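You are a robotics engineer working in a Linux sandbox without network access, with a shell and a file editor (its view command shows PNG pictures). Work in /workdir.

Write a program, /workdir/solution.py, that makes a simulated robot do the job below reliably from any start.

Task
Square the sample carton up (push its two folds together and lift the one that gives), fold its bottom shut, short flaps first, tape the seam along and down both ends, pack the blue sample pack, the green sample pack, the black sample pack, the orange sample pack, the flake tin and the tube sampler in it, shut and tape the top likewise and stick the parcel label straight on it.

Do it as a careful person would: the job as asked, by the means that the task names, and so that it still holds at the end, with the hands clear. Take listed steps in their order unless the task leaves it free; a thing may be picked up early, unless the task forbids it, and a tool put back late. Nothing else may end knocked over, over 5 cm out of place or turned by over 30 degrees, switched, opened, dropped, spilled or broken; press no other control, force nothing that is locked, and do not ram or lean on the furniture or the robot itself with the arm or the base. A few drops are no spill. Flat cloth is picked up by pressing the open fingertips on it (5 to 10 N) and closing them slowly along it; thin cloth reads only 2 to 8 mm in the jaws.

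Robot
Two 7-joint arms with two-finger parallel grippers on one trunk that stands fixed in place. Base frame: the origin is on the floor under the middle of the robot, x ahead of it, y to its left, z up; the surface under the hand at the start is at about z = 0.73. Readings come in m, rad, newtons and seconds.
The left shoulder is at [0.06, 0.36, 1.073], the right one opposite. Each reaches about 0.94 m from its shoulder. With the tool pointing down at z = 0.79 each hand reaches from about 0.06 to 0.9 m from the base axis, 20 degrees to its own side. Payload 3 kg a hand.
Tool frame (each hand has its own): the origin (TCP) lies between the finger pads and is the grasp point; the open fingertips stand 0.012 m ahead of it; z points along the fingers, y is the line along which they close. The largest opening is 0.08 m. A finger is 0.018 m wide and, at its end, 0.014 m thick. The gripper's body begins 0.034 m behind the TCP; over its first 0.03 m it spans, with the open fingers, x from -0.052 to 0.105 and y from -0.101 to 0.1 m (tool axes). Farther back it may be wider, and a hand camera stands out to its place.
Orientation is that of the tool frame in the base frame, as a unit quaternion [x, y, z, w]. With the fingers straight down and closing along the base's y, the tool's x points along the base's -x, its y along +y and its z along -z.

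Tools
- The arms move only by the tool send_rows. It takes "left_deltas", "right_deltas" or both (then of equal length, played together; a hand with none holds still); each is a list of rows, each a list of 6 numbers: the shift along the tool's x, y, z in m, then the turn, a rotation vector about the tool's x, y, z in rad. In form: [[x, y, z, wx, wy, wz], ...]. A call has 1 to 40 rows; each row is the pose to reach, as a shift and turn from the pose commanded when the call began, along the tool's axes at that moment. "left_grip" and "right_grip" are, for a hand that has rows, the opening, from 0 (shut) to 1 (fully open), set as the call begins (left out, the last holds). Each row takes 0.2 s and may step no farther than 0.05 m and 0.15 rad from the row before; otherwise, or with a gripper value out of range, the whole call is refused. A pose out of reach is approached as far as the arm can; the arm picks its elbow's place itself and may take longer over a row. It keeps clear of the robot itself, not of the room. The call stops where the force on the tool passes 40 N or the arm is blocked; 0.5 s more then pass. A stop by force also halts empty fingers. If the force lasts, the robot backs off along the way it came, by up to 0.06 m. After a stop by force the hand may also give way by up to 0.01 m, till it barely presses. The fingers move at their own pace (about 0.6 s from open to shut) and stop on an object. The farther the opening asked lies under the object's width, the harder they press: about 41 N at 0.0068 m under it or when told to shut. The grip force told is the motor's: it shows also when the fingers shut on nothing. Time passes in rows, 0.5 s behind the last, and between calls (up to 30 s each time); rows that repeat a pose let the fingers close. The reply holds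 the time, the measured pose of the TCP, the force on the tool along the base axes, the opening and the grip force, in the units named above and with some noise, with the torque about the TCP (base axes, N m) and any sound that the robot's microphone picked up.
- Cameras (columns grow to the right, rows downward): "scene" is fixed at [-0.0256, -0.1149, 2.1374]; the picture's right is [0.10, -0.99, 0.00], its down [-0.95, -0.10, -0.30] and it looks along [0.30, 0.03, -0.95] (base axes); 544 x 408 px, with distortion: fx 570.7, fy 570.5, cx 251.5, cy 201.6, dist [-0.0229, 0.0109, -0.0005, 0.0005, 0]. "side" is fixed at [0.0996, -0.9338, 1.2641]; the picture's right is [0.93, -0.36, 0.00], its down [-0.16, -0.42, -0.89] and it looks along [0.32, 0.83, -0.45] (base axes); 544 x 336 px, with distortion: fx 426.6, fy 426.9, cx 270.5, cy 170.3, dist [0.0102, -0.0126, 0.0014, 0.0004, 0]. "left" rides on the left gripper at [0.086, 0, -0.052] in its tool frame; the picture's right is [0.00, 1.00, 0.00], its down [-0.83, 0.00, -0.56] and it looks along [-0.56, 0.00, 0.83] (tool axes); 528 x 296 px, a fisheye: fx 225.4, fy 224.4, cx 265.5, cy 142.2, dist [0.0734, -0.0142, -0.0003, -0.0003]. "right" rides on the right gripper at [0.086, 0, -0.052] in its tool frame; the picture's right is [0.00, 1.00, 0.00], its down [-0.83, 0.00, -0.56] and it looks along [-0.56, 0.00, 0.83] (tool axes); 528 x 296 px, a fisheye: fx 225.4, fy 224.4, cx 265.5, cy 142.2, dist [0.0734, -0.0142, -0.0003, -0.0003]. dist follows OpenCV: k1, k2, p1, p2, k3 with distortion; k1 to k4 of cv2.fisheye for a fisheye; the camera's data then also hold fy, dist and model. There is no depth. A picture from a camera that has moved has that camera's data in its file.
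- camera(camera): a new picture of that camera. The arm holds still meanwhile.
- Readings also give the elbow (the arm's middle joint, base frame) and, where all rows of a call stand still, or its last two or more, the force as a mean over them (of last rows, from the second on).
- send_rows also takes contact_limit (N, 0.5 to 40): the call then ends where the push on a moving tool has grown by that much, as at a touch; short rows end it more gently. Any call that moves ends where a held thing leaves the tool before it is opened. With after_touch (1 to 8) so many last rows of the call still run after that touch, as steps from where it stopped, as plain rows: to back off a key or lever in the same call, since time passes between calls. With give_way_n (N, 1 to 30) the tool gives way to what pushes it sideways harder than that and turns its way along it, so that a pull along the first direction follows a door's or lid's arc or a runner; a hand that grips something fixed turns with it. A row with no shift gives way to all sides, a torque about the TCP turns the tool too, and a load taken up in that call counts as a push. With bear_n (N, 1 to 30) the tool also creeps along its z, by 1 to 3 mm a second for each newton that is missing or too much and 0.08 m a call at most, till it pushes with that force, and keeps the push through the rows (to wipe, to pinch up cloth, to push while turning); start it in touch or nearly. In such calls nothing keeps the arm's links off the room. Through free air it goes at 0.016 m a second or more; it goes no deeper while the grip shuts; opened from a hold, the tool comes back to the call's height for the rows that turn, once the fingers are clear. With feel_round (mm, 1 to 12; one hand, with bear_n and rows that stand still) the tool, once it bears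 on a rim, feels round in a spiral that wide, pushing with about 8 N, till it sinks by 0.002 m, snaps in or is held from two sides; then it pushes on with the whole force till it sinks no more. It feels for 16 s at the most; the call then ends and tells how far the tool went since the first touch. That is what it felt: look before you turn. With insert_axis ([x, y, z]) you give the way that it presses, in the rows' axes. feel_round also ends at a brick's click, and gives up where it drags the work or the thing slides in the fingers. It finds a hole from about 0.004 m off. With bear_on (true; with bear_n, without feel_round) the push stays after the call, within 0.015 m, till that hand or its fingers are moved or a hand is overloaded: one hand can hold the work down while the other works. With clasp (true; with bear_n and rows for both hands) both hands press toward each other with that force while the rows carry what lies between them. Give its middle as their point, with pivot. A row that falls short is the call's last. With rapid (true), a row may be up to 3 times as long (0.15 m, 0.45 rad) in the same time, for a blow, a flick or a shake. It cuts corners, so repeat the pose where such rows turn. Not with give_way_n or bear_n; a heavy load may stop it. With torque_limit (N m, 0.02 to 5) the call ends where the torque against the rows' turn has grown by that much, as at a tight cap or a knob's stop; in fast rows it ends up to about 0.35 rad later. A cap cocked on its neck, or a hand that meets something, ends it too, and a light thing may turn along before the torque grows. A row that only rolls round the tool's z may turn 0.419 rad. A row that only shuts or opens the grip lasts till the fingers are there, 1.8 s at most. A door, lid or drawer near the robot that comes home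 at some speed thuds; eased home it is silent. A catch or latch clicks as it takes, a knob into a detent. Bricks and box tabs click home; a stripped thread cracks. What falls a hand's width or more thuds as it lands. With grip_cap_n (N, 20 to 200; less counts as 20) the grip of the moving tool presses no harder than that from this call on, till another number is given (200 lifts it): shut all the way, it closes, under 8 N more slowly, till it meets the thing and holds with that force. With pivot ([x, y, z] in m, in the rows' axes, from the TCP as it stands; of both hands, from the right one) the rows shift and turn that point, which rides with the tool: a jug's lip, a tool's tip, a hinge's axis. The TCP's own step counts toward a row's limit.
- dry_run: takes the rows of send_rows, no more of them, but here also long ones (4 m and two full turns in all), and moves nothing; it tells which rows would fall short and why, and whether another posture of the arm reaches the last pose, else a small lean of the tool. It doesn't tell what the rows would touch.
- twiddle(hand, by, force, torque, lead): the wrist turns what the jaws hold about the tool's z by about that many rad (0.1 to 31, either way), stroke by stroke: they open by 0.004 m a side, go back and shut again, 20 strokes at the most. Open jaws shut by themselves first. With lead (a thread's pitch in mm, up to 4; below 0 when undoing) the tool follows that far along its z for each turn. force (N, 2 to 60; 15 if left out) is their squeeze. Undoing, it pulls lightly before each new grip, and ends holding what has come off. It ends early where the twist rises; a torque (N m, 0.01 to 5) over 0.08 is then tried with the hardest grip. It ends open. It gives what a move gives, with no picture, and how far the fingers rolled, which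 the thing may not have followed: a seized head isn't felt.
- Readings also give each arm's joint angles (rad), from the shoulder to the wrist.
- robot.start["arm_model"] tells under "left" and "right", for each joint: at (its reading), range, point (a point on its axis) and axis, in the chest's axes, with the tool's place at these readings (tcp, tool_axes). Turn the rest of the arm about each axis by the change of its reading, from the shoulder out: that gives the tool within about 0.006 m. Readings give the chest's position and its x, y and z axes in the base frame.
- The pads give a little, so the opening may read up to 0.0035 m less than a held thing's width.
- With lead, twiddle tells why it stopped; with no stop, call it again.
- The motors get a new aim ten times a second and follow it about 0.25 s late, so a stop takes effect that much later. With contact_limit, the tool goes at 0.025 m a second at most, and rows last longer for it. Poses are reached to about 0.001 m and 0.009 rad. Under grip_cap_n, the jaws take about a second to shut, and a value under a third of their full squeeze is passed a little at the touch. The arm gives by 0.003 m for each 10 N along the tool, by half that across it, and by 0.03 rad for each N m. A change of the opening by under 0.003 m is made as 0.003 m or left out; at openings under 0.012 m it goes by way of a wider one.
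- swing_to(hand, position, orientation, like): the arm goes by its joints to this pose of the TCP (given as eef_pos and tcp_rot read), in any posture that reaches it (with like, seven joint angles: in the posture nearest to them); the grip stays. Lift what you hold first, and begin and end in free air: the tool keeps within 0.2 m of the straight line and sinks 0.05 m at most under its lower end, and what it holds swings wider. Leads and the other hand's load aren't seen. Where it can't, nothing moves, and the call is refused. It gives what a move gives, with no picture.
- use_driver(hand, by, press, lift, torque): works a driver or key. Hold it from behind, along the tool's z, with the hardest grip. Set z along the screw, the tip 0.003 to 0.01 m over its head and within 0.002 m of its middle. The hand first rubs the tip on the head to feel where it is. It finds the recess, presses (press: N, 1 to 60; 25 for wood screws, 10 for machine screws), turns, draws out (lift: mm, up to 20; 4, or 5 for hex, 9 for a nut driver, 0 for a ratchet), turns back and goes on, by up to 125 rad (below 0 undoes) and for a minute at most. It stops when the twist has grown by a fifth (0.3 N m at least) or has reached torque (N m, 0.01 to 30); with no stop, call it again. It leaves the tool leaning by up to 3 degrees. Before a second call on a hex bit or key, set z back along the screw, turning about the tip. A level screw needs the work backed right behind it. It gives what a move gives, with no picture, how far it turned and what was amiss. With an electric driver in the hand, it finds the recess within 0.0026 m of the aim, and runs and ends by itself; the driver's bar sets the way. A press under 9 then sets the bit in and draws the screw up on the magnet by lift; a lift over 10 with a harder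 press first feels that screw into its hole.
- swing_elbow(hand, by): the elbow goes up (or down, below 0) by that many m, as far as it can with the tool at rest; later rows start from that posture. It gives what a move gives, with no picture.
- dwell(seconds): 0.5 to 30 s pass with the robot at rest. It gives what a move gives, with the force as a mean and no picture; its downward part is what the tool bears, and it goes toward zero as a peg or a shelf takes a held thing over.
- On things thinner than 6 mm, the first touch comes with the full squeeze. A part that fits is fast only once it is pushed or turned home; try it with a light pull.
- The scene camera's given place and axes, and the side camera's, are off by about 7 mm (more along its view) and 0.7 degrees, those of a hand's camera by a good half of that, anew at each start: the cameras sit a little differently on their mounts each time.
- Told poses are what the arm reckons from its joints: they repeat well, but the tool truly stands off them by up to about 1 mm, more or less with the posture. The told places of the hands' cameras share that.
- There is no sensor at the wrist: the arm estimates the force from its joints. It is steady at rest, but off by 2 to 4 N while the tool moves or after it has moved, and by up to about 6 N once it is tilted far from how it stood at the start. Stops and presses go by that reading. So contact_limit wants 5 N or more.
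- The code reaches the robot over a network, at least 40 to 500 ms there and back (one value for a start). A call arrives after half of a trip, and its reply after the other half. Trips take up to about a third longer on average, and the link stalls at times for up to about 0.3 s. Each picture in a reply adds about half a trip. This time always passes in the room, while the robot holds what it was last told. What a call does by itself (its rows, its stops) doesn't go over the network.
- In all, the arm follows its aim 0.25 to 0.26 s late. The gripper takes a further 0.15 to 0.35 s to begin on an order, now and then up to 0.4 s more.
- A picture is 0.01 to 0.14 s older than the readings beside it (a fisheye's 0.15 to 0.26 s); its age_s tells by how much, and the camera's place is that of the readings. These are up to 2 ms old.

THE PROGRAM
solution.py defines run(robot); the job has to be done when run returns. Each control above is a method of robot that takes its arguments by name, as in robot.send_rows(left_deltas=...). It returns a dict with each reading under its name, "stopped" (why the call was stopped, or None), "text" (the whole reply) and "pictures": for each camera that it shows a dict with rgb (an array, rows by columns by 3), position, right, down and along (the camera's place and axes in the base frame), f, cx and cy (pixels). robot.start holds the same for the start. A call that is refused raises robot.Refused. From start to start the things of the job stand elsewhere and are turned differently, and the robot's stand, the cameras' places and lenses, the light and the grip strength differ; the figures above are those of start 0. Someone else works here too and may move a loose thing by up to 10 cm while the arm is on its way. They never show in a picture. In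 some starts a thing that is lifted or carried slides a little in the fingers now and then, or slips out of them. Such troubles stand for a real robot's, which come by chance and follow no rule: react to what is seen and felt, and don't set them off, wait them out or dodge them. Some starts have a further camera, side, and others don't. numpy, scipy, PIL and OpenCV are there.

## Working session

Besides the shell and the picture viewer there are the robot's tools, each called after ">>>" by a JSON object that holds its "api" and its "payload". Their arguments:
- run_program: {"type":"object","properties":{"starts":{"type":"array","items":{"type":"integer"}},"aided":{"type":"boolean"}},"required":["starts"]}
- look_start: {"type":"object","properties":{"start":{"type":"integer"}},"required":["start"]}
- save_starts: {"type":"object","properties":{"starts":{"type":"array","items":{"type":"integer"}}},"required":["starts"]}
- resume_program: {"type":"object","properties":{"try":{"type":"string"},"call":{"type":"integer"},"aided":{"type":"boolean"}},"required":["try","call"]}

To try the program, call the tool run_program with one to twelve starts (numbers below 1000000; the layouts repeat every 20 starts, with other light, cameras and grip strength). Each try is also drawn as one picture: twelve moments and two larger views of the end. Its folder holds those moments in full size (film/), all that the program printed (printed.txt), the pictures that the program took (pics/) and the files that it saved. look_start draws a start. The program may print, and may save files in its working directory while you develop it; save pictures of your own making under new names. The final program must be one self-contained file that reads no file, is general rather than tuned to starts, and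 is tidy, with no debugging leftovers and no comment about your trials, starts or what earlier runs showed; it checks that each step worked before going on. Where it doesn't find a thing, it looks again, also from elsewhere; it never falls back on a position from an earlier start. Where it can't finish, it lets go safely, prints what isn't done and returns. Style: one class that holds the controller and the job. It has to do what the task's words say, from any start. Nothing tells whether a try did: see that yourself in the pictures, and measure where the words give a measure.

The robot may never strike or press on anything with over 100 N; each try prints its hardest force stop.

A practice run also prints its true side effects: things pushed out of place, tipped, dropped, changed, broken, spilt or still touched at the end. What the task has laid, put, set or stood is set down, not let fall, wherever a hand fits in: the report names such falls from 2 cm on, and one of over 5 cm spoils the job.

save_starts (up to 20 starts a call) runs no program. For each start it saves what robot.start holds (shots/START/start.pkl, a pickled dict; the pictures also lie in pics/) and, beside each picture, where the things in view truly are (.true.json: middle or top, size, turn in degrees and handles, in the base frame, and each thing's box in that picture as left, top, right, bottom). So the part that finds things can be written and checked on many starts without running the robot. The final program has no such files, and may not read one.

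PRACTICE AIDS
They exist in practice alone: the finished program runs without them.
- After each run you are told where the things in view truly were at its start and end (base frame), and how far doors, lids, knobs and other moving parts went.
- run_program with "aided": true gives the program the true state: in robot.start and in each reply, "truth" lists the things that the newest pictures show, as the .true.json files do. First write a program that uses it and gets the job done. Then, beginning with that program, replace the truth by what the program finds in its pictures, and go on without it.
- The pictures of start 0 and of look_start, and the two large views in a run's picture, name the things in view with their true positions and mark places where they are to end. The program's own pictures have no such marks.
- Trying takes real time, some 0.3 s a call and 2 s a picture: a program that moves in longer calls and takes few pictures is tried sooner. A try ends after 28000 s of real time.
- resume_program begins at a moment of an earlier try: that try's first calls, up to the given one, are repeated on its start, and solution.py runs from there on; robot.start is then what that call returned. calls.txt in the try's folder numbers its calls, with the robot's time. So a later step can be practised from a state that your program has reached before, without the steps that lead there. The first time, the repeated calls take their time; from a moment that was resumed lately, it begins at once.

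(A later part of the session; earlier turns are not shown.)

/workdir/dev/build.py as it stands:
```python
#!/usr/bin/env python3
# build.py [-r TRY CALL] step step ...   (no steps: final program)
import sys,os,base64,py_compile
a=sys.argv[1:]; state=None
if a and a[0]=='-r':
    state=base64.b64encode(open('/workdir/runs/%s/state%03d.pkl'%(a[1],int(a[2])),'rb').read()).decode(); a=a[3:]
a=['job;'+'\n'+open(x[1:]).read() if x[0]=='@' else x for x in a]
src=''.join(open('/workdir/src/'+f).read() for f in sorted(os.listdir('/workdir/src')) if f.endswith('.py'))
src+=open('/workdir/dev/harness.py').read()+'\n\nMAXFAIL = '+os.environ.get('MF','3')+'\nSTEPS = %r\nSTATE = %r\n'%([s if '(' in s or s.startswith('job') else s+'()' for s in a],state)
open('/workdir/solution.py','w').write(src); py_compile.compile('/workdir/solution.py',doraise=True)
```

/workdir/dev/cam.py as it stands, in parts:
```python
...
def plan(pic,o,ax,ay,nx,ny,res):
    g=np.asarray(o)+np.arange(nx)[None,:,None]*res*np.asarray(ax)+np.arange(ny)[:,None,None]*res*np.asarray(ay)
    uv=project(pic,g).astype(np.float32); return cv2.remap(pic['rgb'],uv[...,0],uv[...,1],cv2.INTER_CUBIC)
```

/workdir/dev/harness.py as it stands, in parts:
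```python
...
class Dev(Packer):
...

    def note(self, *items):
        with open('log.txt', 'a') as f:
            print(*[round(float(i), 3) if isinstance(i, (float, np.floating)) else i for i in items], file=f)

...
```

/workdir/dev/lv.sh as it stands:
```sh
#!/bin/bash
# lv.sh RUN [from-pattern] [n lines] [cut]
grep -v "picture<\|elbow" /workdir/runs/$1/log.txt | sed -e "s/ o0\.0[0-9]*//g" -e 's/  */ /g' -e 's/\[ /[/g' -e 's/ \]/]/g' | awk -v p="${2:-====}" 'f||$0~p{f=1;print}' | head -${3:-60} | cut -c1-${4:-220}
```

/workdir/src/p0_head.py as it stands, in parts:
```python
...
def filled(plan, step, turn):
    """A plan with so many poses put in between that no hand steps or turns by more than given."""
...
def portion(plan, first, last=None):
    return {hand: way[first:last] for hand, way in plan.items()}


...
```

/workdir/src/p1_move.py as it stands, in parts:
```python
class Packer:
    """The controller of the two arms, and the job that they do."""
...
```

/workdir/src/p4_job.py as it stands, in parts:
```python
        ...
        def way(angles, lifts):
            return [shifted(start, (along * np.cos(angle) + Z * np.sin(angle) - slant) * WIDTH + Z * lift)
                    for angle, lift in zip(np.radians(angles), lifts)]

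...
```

```bash
cd /workdir; for k in 1 2 7 8 11 14 16; do echo "#### $k"; dev/lv.sh 076_start$k "==== 1 " 200 190 | awk '/==== 2/{exit}1' | grep -v "back_off\|glide\|^carton\|rank (1\|drag" | tail -24 | cut -c1-150; done | head -150; ls runs/076_start17 runs/076_start17/film
```

```text
#### 1
 T c=[0.438,0.003,0.732],-93.0,0 in=[0.393,0.005,0.813]
rank (array([0.4395, 0.004 , -93.5618, 2.0001]), 'right', -12) [0.4995 -0.3724 -3.2109 -3.2904]
#22 29s square_up l p[0.4479 0.1332 0.7696] F[0.9 -1.2 -0.9] r p[0.4182 -0.283 0.7712] F[0.2 0.8 1.1] 
#23 31s square_up l p[0.4478 0.1331 0.745] F[-0.5 -0.6 0.] r p[0.4186 -0.2831 0.7471] F[-0.4 1.6 2.1] 
#24 33s square_up l p[0.4482 0.1327 0.7451] F[0.7 21.3 2.7] r p[0.4202 -0.2734 0.7469] F[-1.7 -24.7 5.2] 
 T c=[0.439,0.009,0.732],-93.0,0 in=[0.394,0.011,0.813]
#25 40s square_up l p[0.448 0.1314 0.7437] F[2. 7.2 -1.7] r p[0.4283 -0.1597 0.8686] F[-0.8 -7.9 2.3] 
 T lw=97 rw=97 c=[0.436,-0.048,0.732],-94.0,0 in=[0.391,-0.045,0.814]
#26 43s bear<square_up l p[0.4485 0.1333 0.7445] F[3.2 16.1 -1.7] r p[0.4303 -0.1586 0.852] F[-0.4 -12.3 14.1] 
 T lw=100 rw=100 c=[0.436,-0.048,0.733],-94.0,1 in=[0.392,-0.046,0.814]
#27 46s square_up l p[0.4392 -0.028 0.9416] F[-0.3 -1.4 -2.1] r p[0.4312 -0.1552 0.8474] F[-2.5 0.5 24.3] 
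 T lw=102 rw=102 c=[0.436,-0.048,0.732],-93.0,0 in=[0.391,-0.045,0.813]
#28 49s square_up l p[0.4381 -0.0292 0.9141] F[-0.9 -1.8 -0.8] r p[0.4313 -0.1551 0.8474] F[-2.4 0.4 24.2] 
 T in=[0.391,-0.046,0.813]
#29 52s bear<square_up l p[0.4381 -0.0288 0.9074] F[-4. 2.3 21.2] r p[0.4313 -0.1549 0.8473] F[-1.2 1.5 23.3] 
#30 53s square_up l p[0.4382 -0.0288 0.9075] F[-2.6 2.3 21.9] r p[0.4235 -0.214 0.976] F[-0.5 1.5 -1.1] 
 T in=[0.392,-0.046,0.813]
#31 57s overbend<square_up l p[0.4439 0.0578 0.8639] F[-5.9 -0.7 22.3] 
 T lw=135 rw=135 c=[0.435,-0.055,0.743],-94.0,5 in=[0.391,-0.044,0.824]
#32 68s overbend<square_up l p[0.4452 0.0586 0.8637] F[-1.2 -1. 20.8] 
 T c=[0.437,-0.055,0.744],-94.0,6 in=[0.393,-0.043,0.825]
#33 72s overbend<square_up l p[0.4383 -0.0258 0.9578] F[0.6 0.6 0.1] 
 T lw=93 rw=93 c=[0.436,-0.058,0.732],-94.0,0 in=[0.392,-0.055,0.813]
==== end 1 squaring the carton up True call 36 cpu 4.222
#### 2
rank (60,) [1. 0.6296 0.2407 -1.2969]
rank (array([0.3544, -0.0025, -90.0973, 2.0003]), 'right', -12) [0.2617 -0.4525 -3.2498 -3.2315]
#22 33s square_up l p[0.355 0.1262 0.7698] F[-0.9 -0.4 -0.8] r p[0.351 -0.2901 0.7717] F[-0.1 -0.2 -0.2] 
#23 35s square_up l p[0.3552 0.1262 0.7447] F[0.5 -0.1 -0.6] r p[0.3506 -0.2897 0.7468] F[0.3 -0.1 0.6] 
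#24 37s square_up l p[0.354 0.1272 0.7438] F[1.1 24.6 1.8] r p[0.3516 -0.2799 0.7465] F[-0.2 -26.9 4.4] 
 T c=[0.354,0.003,0.732],-90.0,0 in=[0.309,0.002,0.814]
#25 44s square_up l p[0.3548 0.1246 0.7444] F[-1.5 8.6 -1.4] r p[0.3535 -0.1672 0.8688] F[-0.4 -9.6 2.3] 
 T lw=98 rw=98 c=[0.354,-0.056,0.732],-90.0,0 in=[0.31,-0.056,0.814]
#26 48s bear<square_up l p[0.3553 0.1252 0.7456] F[-0.3 12.2 -0.9] r p[0.3544 -0.166 0.8563] F[-3. -11.2 23.3] 
 T lw=99 rw=99 c=[0.355,-0.055,0.733],-90.0,1 in=[0.31,-0.056,0.815]
#27 50s square_up l p[0.3533 -0.0359 0.9416] F[0.4 1.1 -0.8] r p[0.3549 -0.1623 0.8483] F[-3.3 -0.1 22.4] 
 T lw=100 rw=100 c=[0.354,-0.054,0.732],-90.0,0 in=[0.309,-0.054,0.813]
#28 52s square_up l p[0.3538 -0.0358 0.9145] F[0. -1.2 0.4] r p[0.355 -0.162 0.8482] F[-4. -1. 24.] 
 T lw=101 rw=101
#29 55s bear<square_up l p[0.3538 -0.0357 0.9079] F[-4.7 2. 20.4] r p[0.355 -0.1619 0.8482] F[-2.6 -0.9 22.8] 
#30 58s square_up l p[0.3541 -0.0363 0.9083] F[-6.4 0. 21.5] r p[0.3544 -0.2204 0.9743] F[0.2 0.2 0.8] 
 T lw=100 rw=100 in=[0.31,-0.054,0.813]
#31 61s overbend<square_up l p[0.3549 0.0517 0.864] F[-4.8 -1.5 23.2] 
 T lw=135 rw=135 c=[0.355,-0.06,0.74],-90.0,4 in=[0.31,-0.054,0.822]
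#32 72s overbend<square_up l p[0.3562 0.052 0.8637] F[-1.3 -1.7 22.1] 
 T c=[0.356,-0.059,0.739],-90.0,4 in=[0.312,-0.053,0.821]
#33 76s overbend<square_up l p[0.354 -0.0334 0.9591] F[1.3 -1.5 -1.1] 
 T lw=93 rw=93 c=[0.355,-0.061,0.732],-90.0,0 in=[0.311,-0.061,0.813]
==== end 1 squaring the carton up True call 36 cpu 3.22
#### 7
rank (array([0.456 , 0.0922, -98.1763, 2.0007]), 'right', -12) [0.4766 -0.4525 -2.6225 -2.7508]
 T c=[0.456,0.091,0.732],-98.0,0
 T rw=2
#22 33s square_up l p[0.474 0.2206 0.7694] F[0.6 -1.1 0.8] r p[0.4122 -0.1917 0.7722] F[0.3 -0.2 1.6] 
#23 35s square_up l p[0.474 0.2203 0.7442] F[-0.5 -1.2 1.1] r p[0.413 -0.1914 0.7474] F[1. -1.3 1.9] 
#24 37s square_up l p[0.4749 0.2204 0.7446] F[3.7 21.2 0.6] r p[0.4144 -0.183 0.7458] F[-5. -25.8 3.9] 
 T c=[0.457,0.096,0.733],-98.0,1 in=[0.413,0.101,0.815]
#25 44s square_up l p[0.4742 0.2196 0.7437] F[2.3 8.5 -0.7] r p[0.4325 -0.0698 0.8689] F[0.5 -10.2 1.5] 
 T lw=97 rw=97 c=[0.449,0.041,0.732],-98.0,0 in=[0.405,0.047,0.814]
#26 48s bear<square_up l p[0.4745 0.2206 0.7449] F[1.8 12.1 0.2] r p[0.4339 -0.0687 0.856] F[-3.8 -12.9 22.6] 
 T lw=99 rw=99 c=[0.45,0.041,0.733],-98.0,1 in=[0.405,0.046,0.815]
#27 51s square_up l p[0.4516 0.0598 0.9404] F[0. -0.3 -0.1] r p[0.4353 -0.0647 0.8476] F[-1.5 -0.8 24.7] 
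 T bB=1 lw=100 rw=100 c=[0.45,0.043,0.732],-98.0,0 in=[0.405,0.049,0.813]
#28 53s square_up l p[0.4506 0.0589 0.9132] F[0.2 -1. -0.1] r p[0.4353 -0.0646 0.8476] F[-1.1 -0.4 24.3] 
#29 56s bear<square_up l p[0.4513 0.0595 0.9084] F[-4.9 1.3 21.2] r p[0.4353 -0.0643 0.8473] F[0.3 2.1 22.9] 
 T lw=101 rw=101 in=[0.406,0.049,0.813]
#30 58s square_up l p[0.4514 0.0595 0.9085] F[-4. 3. 19.7] r p[0.4221 -0.1242 0.9724] F[0.6 1. -1.4] 
#31 62s overbend<square_up l p[0.4643 0.1465 0.8636] F[-3.6 -0.9 25.5] 
 T lw=135 rw=135 c=[0.447,0.034,0.743],-99.0,6 in=[0.405,0.05,0.824]
#32 72s overbend<square_up l p[0.4657 0.1465 0.8641] F[0.1 -1.4 24.6] 
 T c=[0.449,0.034,0.743],-99.0,6 in=[0.406,0.05,0.825]
#33 77s overbend<square_up l p[0.4521 0.0617 0.9582] F[1.1 -0.5 -1.] 
 T lw=93 rw=93 c=[0.448,0.032,0.732],-99.0,0 in=[0.404,0.039,0.813]
==== end 1 squaring the carton up True call 36 cpu 3.175
#### 8
rank (array([0.3932, -0.0047, -78.0998, 2.0007]), 'right', 12) [0.4547 -0.4525 -1.9157 -2.1794]
 T rT=0
#13 18s square_up l p[0.3662 0.1219 0.7685] F[-2.7 -1.8 0.2] r p[0.4552 -0.2857 0.7718] F[1.2 1.7 -0.8] 
#14 20s square_up l p[0.3661 0.1214 0.7437] F[-0.8 -1.5 0.5] r p[0.455 -0.285 0.7469] F[1.1 0.9 0.6] 
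#15 22s square_up l p[0.3658 0.1215 0.7432] F[-6.3 20.5 6.3] r p[0.4528 -0.2759 0.7473] F[6.1 -22.8 1.8] 
 T c=[0.392,0.0,0.732],-78.0,0 in=[0.348,-0.009,0.813]
#16 30s square_up l p[0.3665 0.1205 0.7427] F[-3.2 7.1 -0.1] r p[0.4276 -0.1648 0.8693] F[3.5 -8.4 0.2] 
 T lw=97 rw=97 c=[0.404,-0.055,0.732],-78.0,0 in=[0.36,-0.064,0.814]
#17 33s bear<square_up l p[0.3661 0.121 0.743] F[-3.8 9. 0.7] r p[0.4277 -0.1649 0.8584] F[-1.9 -11.4 23.6] 
 T c=[0.404,-0.054,0.732],-78.0,0
#18 36s square_up l p[0.3987 -0.0379 0.9399] F[-0.9 -2. 0.8] r p[0.4282 -0.1601 0.8482] F[-3.4 3. 23.4] 
 T bT=0 lw=99 rw=99 c=[0.403,-0.05,0.732],-78.0,0 in=[0.359,-0.06,0.814]
#19 38s square_up l p[0.399 -0.0381 0.9133] F[-1.7 -2.7 1.9] r p[0.4282 -0.1603 0.8482] F[-3.7 3. 23.4] 
 T lw=98 rw=98 in=[0.36,-0.06,0.813]
#20 41s bear<square_up l p[0.3986 -0.038 0.9096] F[-7.5 1.5 22.1] r p[0.4283 -0.1602 0.848] F[-0.9 0.4 22.6] 
 T c=[0.403,-0.051,0.732],-78.0,0
#21 44s square_up l p[0.3991 -0.0391 0.9097] F[-4.9 -0.9 21.1] r p[0.4379 -0.2198 0.9692] F[1.4 0.7 -1.2] 
#22 48s overbend<square_up l p[0.381 0.0479 0.8642] F[-5.1 -2.7 20.1] 
 T lw=135 rw=135 c=[0.406,-0.063,0.74],-78.0,4 in=[0.361,-0.066,0.821]
#23 58s overbend<square_up l p[0.3821 0.0481 0.864] F[-1.6 -2.2 19.5] 
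 T c=[0.407,-0.062,0.739],-78.0,4 in=[0.363,-0.066,0.82]
#24 63s overbend<square_up l p[0.3982 -0.035 0.9599] F[-0.9 -0.7 -1.1] 
 T lw=93 rw=93 c=[0.407,-0.064,0.732],-78.0,0 in=[0.363,-0.073,0.813]
==== end 1 squaring the carton up True call 27 cpu 1.681
#### 11
 T c=[0.429,0.099,0.732],-83.0,0 in=[0.385,0.094,0.813]
 T in=[0.384,0.094,0.813]
rank (array([0.4256, 0.0968, -82.9008, 2.0016]), 'right', -12) [0.5051 -0.1426 -3.186 -4.851]
#22 39s square_up l p[0.4095 0.2253 0.77] F[0.6 0.8 -0.1] r p[0.4584 -0.1878 0.7723] F[1.2 -0.8 1.8] 
#23 41s square_up l p[0.4094 0.2248 0.745] F[-1.1 -0.3 0.3] r p[0.4591 -0.188 0.7471] F[2.4 0.7 1.2] 
#24 43s square_up l p[0.4092 0.2252 0.7441] F[-3.8 20.3 -0.3] r p[0.4584 -0.1796 0.7471] F[3.9 -22.5 2.8] 
 T c=[0.428,0.102,0.732],-83.0,0 in=[0.384,0.096,0.814]
#25 51s square_up l p[0.4106 0.2232 0.7456] F[-0.9 11.1 -1.1] r p[0.4461 -0.0661 0.8707] F[2. -10.6 3.1] 
 T lw=98 rw=98 c=[0.437,0.044,0.732],-83.0,0 in=[0.393,0.038,0.814]
#26 54s bear<square_up l p[0.4115 0.2242 0.7479] F[-1. 17.3 -2.] r p[0.4485 -0.0658 0.8489] F[3.6 -13.9 22.8] 
 T lw=100 rw=100 c=[0.438,0.044,0.734],-83.0,1 in=[0.393,0.037,0.816]
#27 57s square_up l p[0.4287 0.0632 0.9414] F[1.1 2.8 1.5] r p[0.4478 -0.0597 0.8463] F[2.1 0.8 22.6] 
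 T lw=103 rw=103 c=[0.437,0.045,0.732],-83.0,0 in=[0.393,0.039,0.813]
#28 59s square_up l p[0.4291 0.0641 0.9149] F[0.1 2.2 0.9] r p[0.4479 -0.0597 0.8463] F[2.2 0.1 22.9] 
#29 62s bear<square_up l p[0.4288 0.0639 0.9069] F[-4.3 6.6 22.1] r p[0.4478 -0.0597 0.8461] F[4.5 1.3 24.9] 
 T c=[0.438,0.044,0.732],-83.0,0
#30 64s square_up l p[0.429 0.0636 0.907] F[-4.4 5.3 19.6] r p[0.4501 -0.1179 0.9773] F[2.7 1.1 2.4] 
#31 68s overbend<square_up l p[0.419 0.1501 0.864] F[-6. -1.6 27.2] 
 T lw=135 rw=135 c=[0.439,0.039,0.74],-83.0,4 in=[0.394,0.04,0.822]
#32 79s overbend<square_up l p[0.4204 0.1507 0.8637] F[-1.9 -1.1 26.6] 
 T c=[0.44,0.041,0.74],-83.0,4 in=[0.395,0.041,0.821]
#33 83s overbend<square_up l p[0.4285 0.0668 0.9582] F[-0.8 3.8 -0.3] 
 T lw=93 rw=93 c=[0.439,0.038,0.732],-83.0,0 in=[0.395,0.033,0.813]
==== end 1 squaring the carton up True call 36 cpu 3.564
#### 14
rank (array([0.4232, 0.0426, -88.7178, 2.0016]), 'right', -12) [0.6079 -0.4525 -3.7335 -3.8694]
#31 50s square_up l p[0.4205 0.1714 0.7695] F[0.6 0. 1.4] r p[0.4266 -0.2454 0.7715] F[0.1 -0.5 1.2] 
#32 51s square_up l p[0.4205 0.171 0.7442] F[1.4 0.3 1.6] r p[0.4263 -0.2453 0.7468] F[-0.7 -0.6 1.1] 
#33 53s square_up l p[0.4198 0.1717 0.7432] F[1.5 22. 1.9] r p[0.427 -0.2352 0.7467] F[1.2 -24.8 2.8] 
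 T c=[0.428,0.048,0.732],-88.0,0 in=[0.384,0.046,0.814]
#34 61s square_up l p[0.4204 0.1698 0.7442] F[1.2 10.5 -0.8] r p[0.4259 -0.1215 0.8693] F[0.9 -11.9 1.4] 
 T lw=97 rw=97 c=[0.431,-0.01,0.732],-89.0,0 in=[0.386,-0.011,0.814]
#35 64s bear<square_up l p[0.4212 0.1712 0.7454] F[0.4 14.1 -1.1] r p[0.4276 -0.1206 0.8559] F[-3. -12.4 25.5] 
 T lw=99 rw=99 c=[0.431,-0.009,0.733],-89.0,1 in=[0.386,-0.011,0.815]
#36 67s square_up l p[0.4233 0.008 0.9408] F[0.7 0. 0.1] r p[0.4277 -0.1166 0.8475] F[-4.6 -2.6 25.1] 
 T lw=100 rw=101 c=[0.43,-0.008,0.732],-89.0,0 in=[0.386,-0.009,0.813]
#37 68s square_up l p[0.4236 0.0083 0.9139] F[0.5 1.1 -1.6] r p[0.4277 -0.1166 0.8474] F[-4.3 -3. 25.1] 
 T rw=100
#38 71s bear<square_up l p[0.4231 0.0086 0.9081] F[-7.3 4.5 22.1] r p[0.4278 -0.1164 0.8474] F[-2.4 -2.6 24.1] 
 T lw=101 rw=101
#39 74s square_up l p[0.4234 0.0082 0.9082] F[-6. 5.4 21.7] r p[0.4277 -0.1761 0.9734] F[0.2 -1. 0.3] 
 T c=[0.431,-0.008,0.732],-89.0,0
#40 78s overbend<square_up l p[0.4224 0.0965 0.8637] F[-4.2 -0.9 24.8] 
 T lw=135 rw=135 c=[0.432,-0.017,0.741],-89.0,5 in=[0.387,-0.011,0.822]
#41 88s overbend<square_up l p[0.4237 0.0965 0.8636] F[-1.1 -1. 24.9] 
 T c=[0.433,-0.016,0.74],-89.0,4 in=[0.388,-0.011,0.821]
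#42 92s overbend<square_up l p[0.4235 0.0119 0.958] F[1.5 0.2 1.5] 
 T lw=93 rw=93 c=[0.432,-0.018,0.732],-89.0,0 in=[0.388,-0.019,0.813]
==== end 1 squaring the carton up True call 46 cpu 5.835
runs/076_start17:
calls.txt
film
film.png
ik.pkl
log.txt
pics
printed.txt
shot002.pkl
shot003.pkl
shot005.pkl
shot006.pkl
shot008.pkl
shot009.pkl
shot012.pkl
shot018.pkl
shot019.pkl
shot021.pkl
shot022.pkl
shot034.pkl
shot035.pkl
shot037.pkl
shot043.pkl
shot044.pkl
shot046.pkl
shot047.pkl
shot057.pkl
shot058.pkl
shot060.pkl
shot061.pkl
solution.py
state009.pkl
state065.pkl

runs/076_start17/film:
00_0s.png
01_16s.png
02_21s.png
03_33s.png
04_41s.png
05_54s.png
06_65s.png
07_78s.png
08_84s.png
09_97s.png
10_105s.png
11_115s.png
```

```bash
cd /workdir; python3 - <<'EOF'
exec(open('/workdir/dev/ed.py').read())
s=open('dev/harness.py').read()
s=s.replace('''    def note(self, *items):
        with open''','''    split = 0

    def move(self, plan, grip=None, step=0.045, turn=0.14, rest=0, **options):
        if not self.split or options or step > 0.0085:
            return Packer.move(self, plan, grip, step, turn, rest, **options)
        rows = filled({hand: [self.aim[hand], *way] + [way[-1]] * rest for hand, way in plan.items()}, step, turn)
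        for first in range(0, len(rows[next(iter(plan))]), self.split):
            Packer.move(self, portion(rows, first, first + self.split), grip, step * 1.01, turn * 1.01)

    def note(self, *items):
        with open''',1)
open('dev/harness.py','w').write(s)
EOF
cat dev/ed.py; MF=0 python3 dev/build.py 0 "job.split=3" 1
```

```text
def sub(f,a,b,n=1):
    f='/workdir/src/'+f; s=open(f).read(); assert s.count(a)>=1,(f,a); open(f,'w').write(s.replace(a,b) if n==0 else s.replace(a,b,n))
def cut(f,a,b,new):
    f='/workdir/src/'+f; s=open(f).read(); i=s.index(a); j=s.index(b,i+1) if b else len(s); open(f,'w').write(s[:i]+new+s[j:])
```

>>> {"api": "run_program", "payload": {"starts": [17,4,10,19,2], "aided": true}}

```text
start 17: the program ran to its end; ended at 68 s after 47 calls; force stops 1, the hardest at 40 N; side effects: wj carton back is still touched; picture: runs/077_start17/film.png
truly, at the start (base frame, m): sample carton middle [0.611, 0.047, 0.732], turned -71.0 degrees; sample pack middle [0.509, 0.255, 0.752], turned 2.0 degrees; sample carton inside top [0.569, 0.032, 0.813], turned -71.0 degrees; sample pack middle [0.597, 0.258, 0.752], turned 2.0 degrees; sample pack middle [0.684, 0.262, 0.752], turned 2.0 degrees; sample pack middle [0.772, 0.266, 0.752], turned 2.0 degrees; flake tin middle [0.556, 0.379, 0.753], turned -88.0 degrees; tube sampler middle [0.705, 0.385, 0.757], turned -88.0 degrees; parcel label middle [0.68, -0.464, 0.805], turned -91.0 degrees; sample carton back bottom flap middle [0.577, -0.134, 0.741], turned to 0.0 degrees (shut 90.0, open 0.0); sample carton back wall middle [0.663, -0.105, 0.741], turned to 178.0 degrees (shut 90.0, open 0.0); sample board middle [0.638, 0.312, 0.735], turned -88.0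 degrees; sample carton front bottom flap middle [0.525, 0.017, 0.732], turned to 0.0 degrees (shut 90.0, open 0.0); sample carton back top flap middle [0.749, -0.075, 0.741], turned to 0.0 degrees (shut 90.0, open 0.0); sample carton left bottom flap middle [0.517, 0.051, 0.738], turned to 0.0 degrees (shut 90.0, open 0.0); red tape gun middle [0.698, -0.286, 0.759], turned 0.0 degrees
truly, at the end (base frame, m): sample carton middle [0.615, 0.002, 0.732], turned -71.0 degrees; sample pack middle [0.509, 0.255, 0.752], turned 2.0 degrees; sample carton inside top [0.573, -0.012, 0.813], turned -71.0 degrees; sample pack middle [0.597, 0.258, 0.752], turned 2.0 degrees; sample pack middle [0.684, 0.262, 0.752], turned 2.0 degrees; sample pack middle [0.772, 0.266, 0.752], turned 2.0 degrees; flake tin middle [0.556, 0.379, 0.753], turned -88.0 degrees; tube sampler middle [0.705, 0.385, 0.757], turned -88.0 degrees; parcel label middle [0.68, -0.464, 0.805], turned -91.0 degrees; sample carton back wall middle [0.594, 0.064, 0.881], turned to 65.9 degrees (shut 90.0, open 0.0); sample carton back bottom flap middle [0.508, 0.035, 0.881], turned to 0.0 degrees (shut 90.0, open 0.0); sample carton back top flap middle [0.681, 0.093, 0.881], turned to 0.0 degrees (shut 90.0, open 0.0); sample carton left wall middle [0.567, 0.144, 0.806], turned to 114.1 degrees (shut 90.0, open 0.0); sample carton left bottom flap middle [0.484, 0.116, 0.806], turned to 0.0 degrees (shut 90.0, open 0.0); sample carton left top flap middle [0.65, 0.172, 0.806], turned to 0.1 degrees (shut 90.0, open 0.0); sample carton right wall middle [0.642, -0.077, 0.807], turned to 114.1 degrees (shut 90.0, open 0.0)
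truly, parts that move: sample carton back bottom flap turns from 90 (shut) to 0 (open) degrees: 0 at the start, 0 to 0 on the way, 0 at the end; sample carton back wall turns from 90 (shut) to 0 (open) degrees: 178 at the start, 65.9 to 178 on the way, 65.9 at the end; sample carton front bottom flap turns from 90 (shut) to 0 (open) degrees: 0 at the start, 0 to 0 on the way, 0 at the end; sample carton back top flap turns from 90 (shut) to 0 (open) degrees: 0 at the start, 0 to 0 on the way, 0 at the end; sample carton left bottom flap turns from 90 (shut) to 0 (open) degrees: 0 at the start, 0 to 0 on the way, 0 at the end; sample carton left wall turns from 90 (shut) to 0 (open) degrees: 2 at the start, 2 to 114.1 on the way, 114.1 at the end; sample carton left top flap turns from 90 (shut) to 0 (open) degrees: 0 at the start, 0 to 0.1 on the way, 0.1 at the end; sample carton front top flap turns from 90 (shut) to 0 (open) degrees: 0 at the start, 0 to 0 on the way, 0 at the end
Trouble in squaring the carton up: stopped in row 3 (left hand): the force on the tool passed its limit at 40 N (the readings are from after the stop); the commanded pose is now the measured one
CRASH SystemExit('too many troubles') [('attempt', 1653), ('attempt', 1621), ('back_off', 1657)]
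FAILED 1 squaring the carton up call 47

start 4: the program ran to its end; ended at 108 s after 47 calls; force stops 0; side effects: wj carton leaflet is still touched; picture: runs/077_start4/film.png
truly, at the start (base frame, m): sample carton middle [0.516, -0.125, 0.732], turned 178.0 degrees; sample pack middle [0.309, 0.193, 0.752], turned 3.0 degrees; sample carton inside top [0.518, -0.08, 0.813], turned 178.0 degrees; sample pack middle [0.396, 0.198, 0.752], turned 3.0 degrees; sample pack middle [0.484, 0.203, 0.752], turned 3.0 degrees; sample pack middle [0.572, 0.208, 0.752], turned 3.0 degrees; flake tin middle [0.354, 0.317, 0.753], turned -87.0 degrees; tube sampler middle [0.503, 0.326, 0.757], turned -87.0 degrees; parcel label middle [0.439, -0.508, 0.805], turned -93.0 degrees; sample carton left top flap middle [0.548, -0.214, 0.738], turned to 0.0 degrees (shut 90.0, open 0.0); sample carton left wall middle [0.551, -0.126, 0.738], turned to 2.0 degrees (shut 90.0, open 0.0); sample board middle [0.437, 0.252, 0.735], turned -87.0 degrees; sample carton front top flap middle [0.513, -0.216, 0.732], turned to 0.0 degrees (shut 90.0, open 0.0); sample carton left bottom flap middle [0.554, -0.039, 0.738], turned to 0.0 degrees (shut 90.0, open 0.0); carton leaflet middle [0.777, 0.061, 0.863], turned -93.0 degrees; muslin middle [0.613, 0.49, 0.752], its own corners [[0.62, 0.526, 0.731], [0.713, 0.522, 0.75], [0.549, 0.49, 0.772], [0.479, 0.506, 0.735]], 20% lying open
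truly, at the end (base frame, m): sample carton middle [0.499, -0.039, 0.732], turned -156.0 degrees; sample pack middle [0.309, 0.193, 0.752], turned 3.0 degrees; sample carton inside top [0.48, 0.001, 0.813], turned -156.0 degrees; sample pack middle [0.396, 0.198, 0.752], turned 3.0 degrees; sample pack middle [0.484, 0.203, 0.752], turned 3.0 degrees; sample pack middle [0.572, 0.208, 0.752], turned 3.0 degrees; flake tin middle [0.354, 0.317, 0.753], turned -87.0 degrees; tube sampler middle [0.503, 0.326, 0.757], turned -87.0 degrees; parcel label middle [0.439, -0.508, 0.805], turned -93.0 degrees; sample carton right wall middle [0.321, -0.12, 0.735], turned to 2.0 degrees (shut 90.0, open 0.0); sample carton left wall middle [0.531, -0.025, 0.738], turned to 2.0 degrees (shut 90.0, open 0.0); sample carton right top flap middle [0.357, -0.199, 0.735], turned to -0.0 degrees (shut 90.0, open 0.0); sample carton back wall middle [0.353, -0.105, 0.741], turned to 178.0 degrees (shut 90.0, open 0.0); sample carton left bottom flap middle [0.495, 0.055, 0.738], turned to 0.0 degrees (shut 90.0, open 0.0); sample carton left top flap middle [0.567, -0.104, 0.738], turned to 0.0 degrees (shut 90.0, open 0.0); sample carton right bottom flap middle [0.285, -0.04, 0.735], turned to -0.0 degrees (shut 90.0, open 0.0)
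truly, parts that move: sample carton left top flap turns from 90 (shut) to 0 (open) degrees: 0 at the start, 0 to 0 on the way, 0 at the end; sample carton left wall turns from 90 (shut) to 0 (open) degrees: 2 at the start, 2 to 2 on the way, 2 at the end; sample carton front top flap turns from 90 (shut) to 0 (open) degrees: 0 at the start, 0 to 0.1 on the way, 0.1 at the end; sample carton left bottom flap turns from 90 (shut) to 0 (open) degrees: 0 at the start, 0 to 0 on the way, 0 at the end; sample carton back bottom flap turns from 90 (shut) to 0 (open) degrees: 0 at the start, 0 to 0 on the way, 0 at the end; sample carton back top flap turns from 90 (shut) to 0 (open) degrees: 0 at the start, 0 to 0 on the way, 0 at the end; sample carton right bottom flap turns from 90 (shut) to 0 (open) degrees: -0 at the start, -0 to -0 on the way, -0 at the end; sample carton right top flap turns from 90 (shut) to 0 (open) degrees: -0 at the start, -0 to -0 on the way, -0 at the end
Trouble in squaring the carton up: something lies beside a fold
CRASH SystemExit('too many troubles') [('attempt', 1653), ('attempt', 1621), ('back_off', 1657)]
FAILED 1 squaring the carton up call 47

start 10: the program ran to its end; ended at 113 s after 63 calls; force stops 0; side effects: none; picture: runs/077_start10/film.png
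truly, at the start (base frame, m): sample carton middle [0.502, 0.091, 0.732], turned -89.0 degrees; sample pack middle [0.361, 0.289, 0.752], turned 3.0 degrees; sample carton inside top [0.457, 0.091, 0.813], turned -89.0 degrees; sample pack middle [0.449, 0.294, 0.752], turned 3.0 degrees; sample pack middle [0.537, 0.299, 0.752], turned 3.0 degrees; sample pack middle [0.625, 0.303, 0.752], turned 3.0 degrees; flake tin middle [0.407, 0.413, 0.753], turned -87.0 degrees; tube sampler middle [0.556, 0.422, 0.757], turned -87.0 degrees; parcel label middle [0.545, -0.42, 0.805], turned -91.0 degrees; sample carton back wall middle [0.503, -0.068, 0.741], turned to 178.0 degrees (shut 90.0, open 0.0); sample carton back top flap middle [0.595, -0.068, 0.741], turned to 0.0 degrees (shut 90.0, open 0.0); sample board middle [0.49, 0.348, 0.735], turned -87.0 degrees; sample carton back bottom flap middle [0.412, -0.069, 0.741], turned to 0.0 degrees (shut 90.0, open 0.0); sample carton right top flap middle [0.591, -0.103, 0.735], turned to -0.0 degrees (shut 90.0, open 0.0); sample carton left wall middle [0.502, 0.127, 0.738], turned to 2.0 degrees (shut 90.0, open 0.0); sample carton front top flap middle [0.593, 0.092, 0.732], turned to 0.0 degrees (shut 90.0, open 0.0)
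truly, at the end (base frame, m): sample carton middle [0.539, 0.023, 0.732], turned -84.0 degrees; sample pack middle [0.361, 0.289, 0.752], turned 3.0 degrees; sample carton inside top [0.495, 0.019, 0.813], turned -84.0 degrees; sample pack middle [0.449, 0.294, 0.752], turned 3.0 degrees; sample pack middle [0.537, 0.299, 0.752], turned 3.0 degrees; sample pack middle [0.625, 0.303, 0.752], turned 3.0 degrees; flake tin middle [0.407, 0.413, 0.753], turned -87.0 degrees; tube sampler middle [0.556, 0.422, 0.757], turned -87.0 degrees; parcel label middle [0.545, -0.42, 0.805], turned -91.0 degrees; sample carton back bottom flap middle [0.447, 0.023, 0.895], turned to 0.0 degrees (shut 90.0, open 0.0); sample carton back wall middle [0.538, 0.033, 0.895], turned to 86.7 degrees (shut 90.0, open 0.0); sample carton right bottom flap middle [0.465, -0.097, 0.813], turned to 0.1 degrees (shut 90.0, open 0.0); sample carton back top flap middle [0.629, 0.043, 0.895], turned to 0.0 degrees (shut 90.0, open 0.0); sample carton right wall middle [0.552, -0.088, 0.814], turned to 93.3 degrees (shut 90.0, open 0.0); sample carton left bottom flap middle [0.439, 0.135, 0.813], turned to 0.0 degrees (shut 90.0, open 0.0); sample carton left wall middle [0.526, 0.144, 0.813], turned to 93.3 degrees (shut 90.0, open 0.0)
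truly, parts that move: sample carton back wall turns from 90 (shut) to 0 (open) degrees: 178 at the start, 45 to 178 on the way, 86.7 at the end; sample carton back top flap turns from 90 (shut) to 0 (open) degrees: 0 at the start, 0 to 0 on the way, 0 at the end; sample carton back bottom flap turns from 90 (shut) to 0 (open) degrees: 0 at the start, 0 to 0 on the way, 0 at the end; sample carton right top flap turns from 90 (shut) to 0 (open) degrees: -0 at the start, -0 to -0 on the way, -0 at the end; sample carton left wall turns from 90 (shut) to 0 (open) degrees: 2 at the start, 2 to 135 on the way, 93.3 at the end; sample carton front top flap turns from 90 (shut) to 0 (open) degrees: 0 at the start, 0 to 0.1 on the way, 0.1 at the end; sample carton left bottom flap turns from 90 (shut) to 0 (open) degrees: 0 at the start, 0 to 0 on the way, 0 at the end; sample carton right bottom flap turns from 90 (shut) to 0 (open) degrees: -0 at the start, -0 to 0.1 on the way, 0.1 at the end
done: call 63 t=112

start 19: the program ran to its end; ended at 70 s after 45 calls; force stops 0; side effects: none; picture: runs/077_start19/film.png
truly, at the start (base frame, m): sample carton middle [0.524, 0.113, 0.732], turned -86.0 degrees; sample pack middle [0.368, 0.318, 0.752], turned 1.0 degrees; sample carton inside top [0.479, 0.11, 0.813], turned -86.0 degrees; sample pack middle [0.456, 0.32, 0.752], turned 1.0 degrees; sample pack middle [0.544, 0.322, 0.752], turned 1.0 degrees; sample pack middle [0.632, 0.324, 0.752], turned 1.0 degrees; flake tin middle [0.417, 0.441, 0.753], turned -89.0 degrees; tube sampler middle [0.567, 0.445, 0.757], turned -89.0 degrees; parcel label middle [0.518, -0.408, 0.805], turned -89.0 degrees; sample carton back wall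 middle [0.534, -0.047, 0.741], turned to 178.0 degrees (shut 90.0, open 0.0); sample carton back top flap middle [0.625, -0.041, 0.741], turned to 0.0 degrees (shut 90.0, open 0.0); sample carton back bottom flap middle [0.443, -0.052, 0.741], turned to 0.0 degrees (shut 90.0, open 0.0); sample board middle [0.499, 0.373, 0.735], turned -89.0 degrees; sample carton right bottom flap middle [0.449, -0.087, 0.735], turned to -0.0 degrees (shut 90.0, open 0.0); sample carton left wall middle [0.521, 0.148, 0.738], turned to 2.0 degrees (shut 90.0, open 0.0); sample carton front top flap middle [0.615, 0.119, 0.732], turned to 0.0 degrees (shut 90.0, open 0.0)
truly, at the end (base frame, m): sample carton middle [0.53, 0.049, 0.732], turned -86.0 degrees; sample pack middle [0.368, 0.318, 0.752], turned 1.0 degrees; sample carton inside top [0.485, 0.046, 0.813], turned -86.0 degrees; sample pack middle [0.456, 0.32, 0.752], turned 1.0 degrees; sample pack middle [0.544, 0.322, 0.752], turned 1.0 degrees; sample pack middle [0.632, 0.324, 0.752], turned 1.0 degrees; flake tin middle [0.417, 0.441, 0.753], turned -89.0 degrees; tube sampler middle [0.567, 0.445, 0.757], turned -89.0 degrees; parcel label middle [0.518, -0.408, 0.805], turned -89.0 degrees; sample carton back bottom flap middle [0.438, 0.053, 0.895], turned to 0.0 degrees (shut 90.0, open 0.0); sample carton back wall middle [0.529, 0.058, 0.895], turned to 86.8 degrees (shut 90.0, open 0.0); sample carton right bottom flap middle [0.45, -0.068, 0.813], turned to 0.0 degrees (shut 90.0, open 0.0); sample carton back top flap middle [0.62, 0.064, 0.895], turned to 0.0 degrees (shut 90.0, open 0.0); sample carton right wall middle [0.537, -0.063, 0.814], turned to 93.2 degrees (shut 90.0, open 0.0); sample carton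 left bottom flap middle [0.434, 0.165, 0.813], turned to -0.0 degrees (shut 90.0, open 0.0); sample carton left wall middle [0.522, 0.17, 0.813], turned to 93.2 degrees (shut 90.0, open 0.0)
truly, parts that move: sample carton back wall turns from 90 (shut) to 0 (open) degrees: 178 at the start, 45 to 178 on the way, 86.8 at the end; sample carton back top flap turns from 90 (shut) to 0 (open) degrees: 0 at the start, 0 to 0 on the way, 0 at the end; sample carton back bottom flap turns from 90 (shut) to 0 (open) degrees: 0 at the start, 0 to 0 on the way, 0 at the end; sample carton right bottom flap turns from 90 (shut) to 0 (open) degrees: -0 at the start, -0 to -0 on the way, 0 at the end; sample carton left wall turns from 90 (shut) to 0 (open) degrees: 2 at the start, 2 to 135 on the way, 93.2 at the end; sample carton front top flap turns from 90 (shut) to 0 (open) degrees: 0 at the start, 0 to 0 on the way, 0 at the end; sample carton left bottom flap turns from 90 (shut) to 0 (open) degrees: 0 at the start, 0 to 0 on the way, -0 at the end; sample carton right wall turns from 90 (shut) to 0 (open) degrees: 2 at the start, 2 to 135 on the way, 93.2 at the end
done: call 45 t=70

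start 2: the program ran to its end; ended at 92 s after 54 calls; force stops 0; side effects: none; picture: runs/077_start2/film.png
truly, at the start (base frame, m): sample carton middle [0.38, 0.0, 0.732], turned -90.0 degrees; sample pack middle [0.266, 0.194, 0.752], turned 2.0 degrees; sample carton inside top [0.335, 0.0, 0.813], turned -90.0 degrees; sample pack middle [0.354, 0.197, 0.752], turned 2.0 degrees; sample pack middle [0.442, 0.201, 0.752], turned 2.0 degrees; sample pack middle [0.53, 0.204, 0.752], turned 2.0 degrees; flake tin middle [0.313, 0.318, 0.753], turned -88.0 degrees; tube sampler middle [0.463, 0.324, 0.757], turned -88.0 degrees; parcel label middle [0.447, -0.512, 0.805], turned -93.0 degrees; sample carton back top flap middle [0.471, -0.16, 0.741], turned to 0.0 degrees (shut 90.0, open 0.0); carton leaflet middle [0.716, 0.093, 0.863], turned -99.0 degrees; sample board middle [0.396, 0.251, 0.735], turned -88.0 degrees; sample carton front top flap middle [0.471, 0.0, 0.732], turned to 0.0 degrees (shut 90.0, open 0.0); sample carton left top flap middle [0.467, 0.035, 0.738], turned to 0.0 degrees (shut 90.0, open 0.0); sample carton back wall middle [0.38, -0.16, 0.741], turned to 178.0 degrees (shut 90.0, open 0.0); red tape gun middle [0.388, -0.342, 0.759], turned 3.0 degrees
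truly, at the end (base frame, m): sample carton middle [0.358, -0.064, 0.732], turned -90.0 degrees; sample pack middle [0.266, 0.194, 0.752], turned 2.0 degrees; sample carton inside top [0.313, -0.064, 0.813], turned -90.0 degrees; sample pack middle [0.354, 0.197, 0.752], turned 2.0 degrees; sample pack middle [0.442, 0.201, 0.752], turned 2.0 degrees; sample pack middle [0.53, 0.204, 0.752], turned 2.0 degrees; flake tin middle [0.313, 0.318, 0.753], turned -88.0 degrees; tube sampler middle [0.463, 0.324, 0.757], turned -88.0 degrees; parcel label middle [0.447, -0.512, 0.805], turned -93.0 degrees; sample carton back bottom flap middle [0.266, -0.056, 0.895], turned to 0.0 degrees (shut 90.0, open 0.0); sample carton back wall middle [0.357, -0.055, 0.895], turned to 86.7 degrees (shut 90.0, open 0.0); sample carton right bottom flap middle [0.271, -0.177, 0.813], turned to 0.1 degrees (shut 90.0, open 0.0); sample carton back top flap middle [0.449, -0.054, 0.895], turned to 0.0 degrees (shut 90.0, open 0.0); sample carton left bottom flap middle [0.269, 0.057, 0.813], turned to -0.0 degrees (shut 90.0, open 0.0); sample carton right wall middle [0.358, -0.176, 0.814], turned to 93.3 degrees (shut 90.0, open 0.0); sample carton left wall middle [0.357, 0.057, 0.813], turned to 93.3 degrees (shut 90.0, open 0.0)
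truly, parts that move: sample carton back top flap turns from 90 (shut) to 0 (open) degrees: 0 at the start, 0 to 0 on the way, 0 at the end; sample carton front top flap turns from 90 (shut) to 0 (open) degrees: 0 at the start, 0 to 0.2 on the way, 0.2 at the end; sample carton left top flap turns from 90 (shut) to 0 (open) degrees: 0 at the start, 0 to 0 on the way, 0 at the end; sample carton back wall turns from 90 (shut) to 0 (open) degrees: 178 at the start, 45 to 178 on the way, 86.7 at the end; sample carton left wall turns from 90 (shut) to 0 (open) degrees: 2 at the start, 2 to 135 on the way, 93.3 at the end; sample carton left bottom flap turns from 90 (shut) to 0 (open) degrees: 0 at the start, 0 to 0 on the way, -0 at the end; sample carton right wall turns from 90 (shut) to 0 (open) degrees: 2 at the start, 2 to 135 on the way, 93.3 at the end; sample carton right bottom flap turns from 90 (shut) to 0 (open) degrees: -0 at the start, -0 to 0.1 on the way, 0.1 at the end
done: call 54 t=91
```

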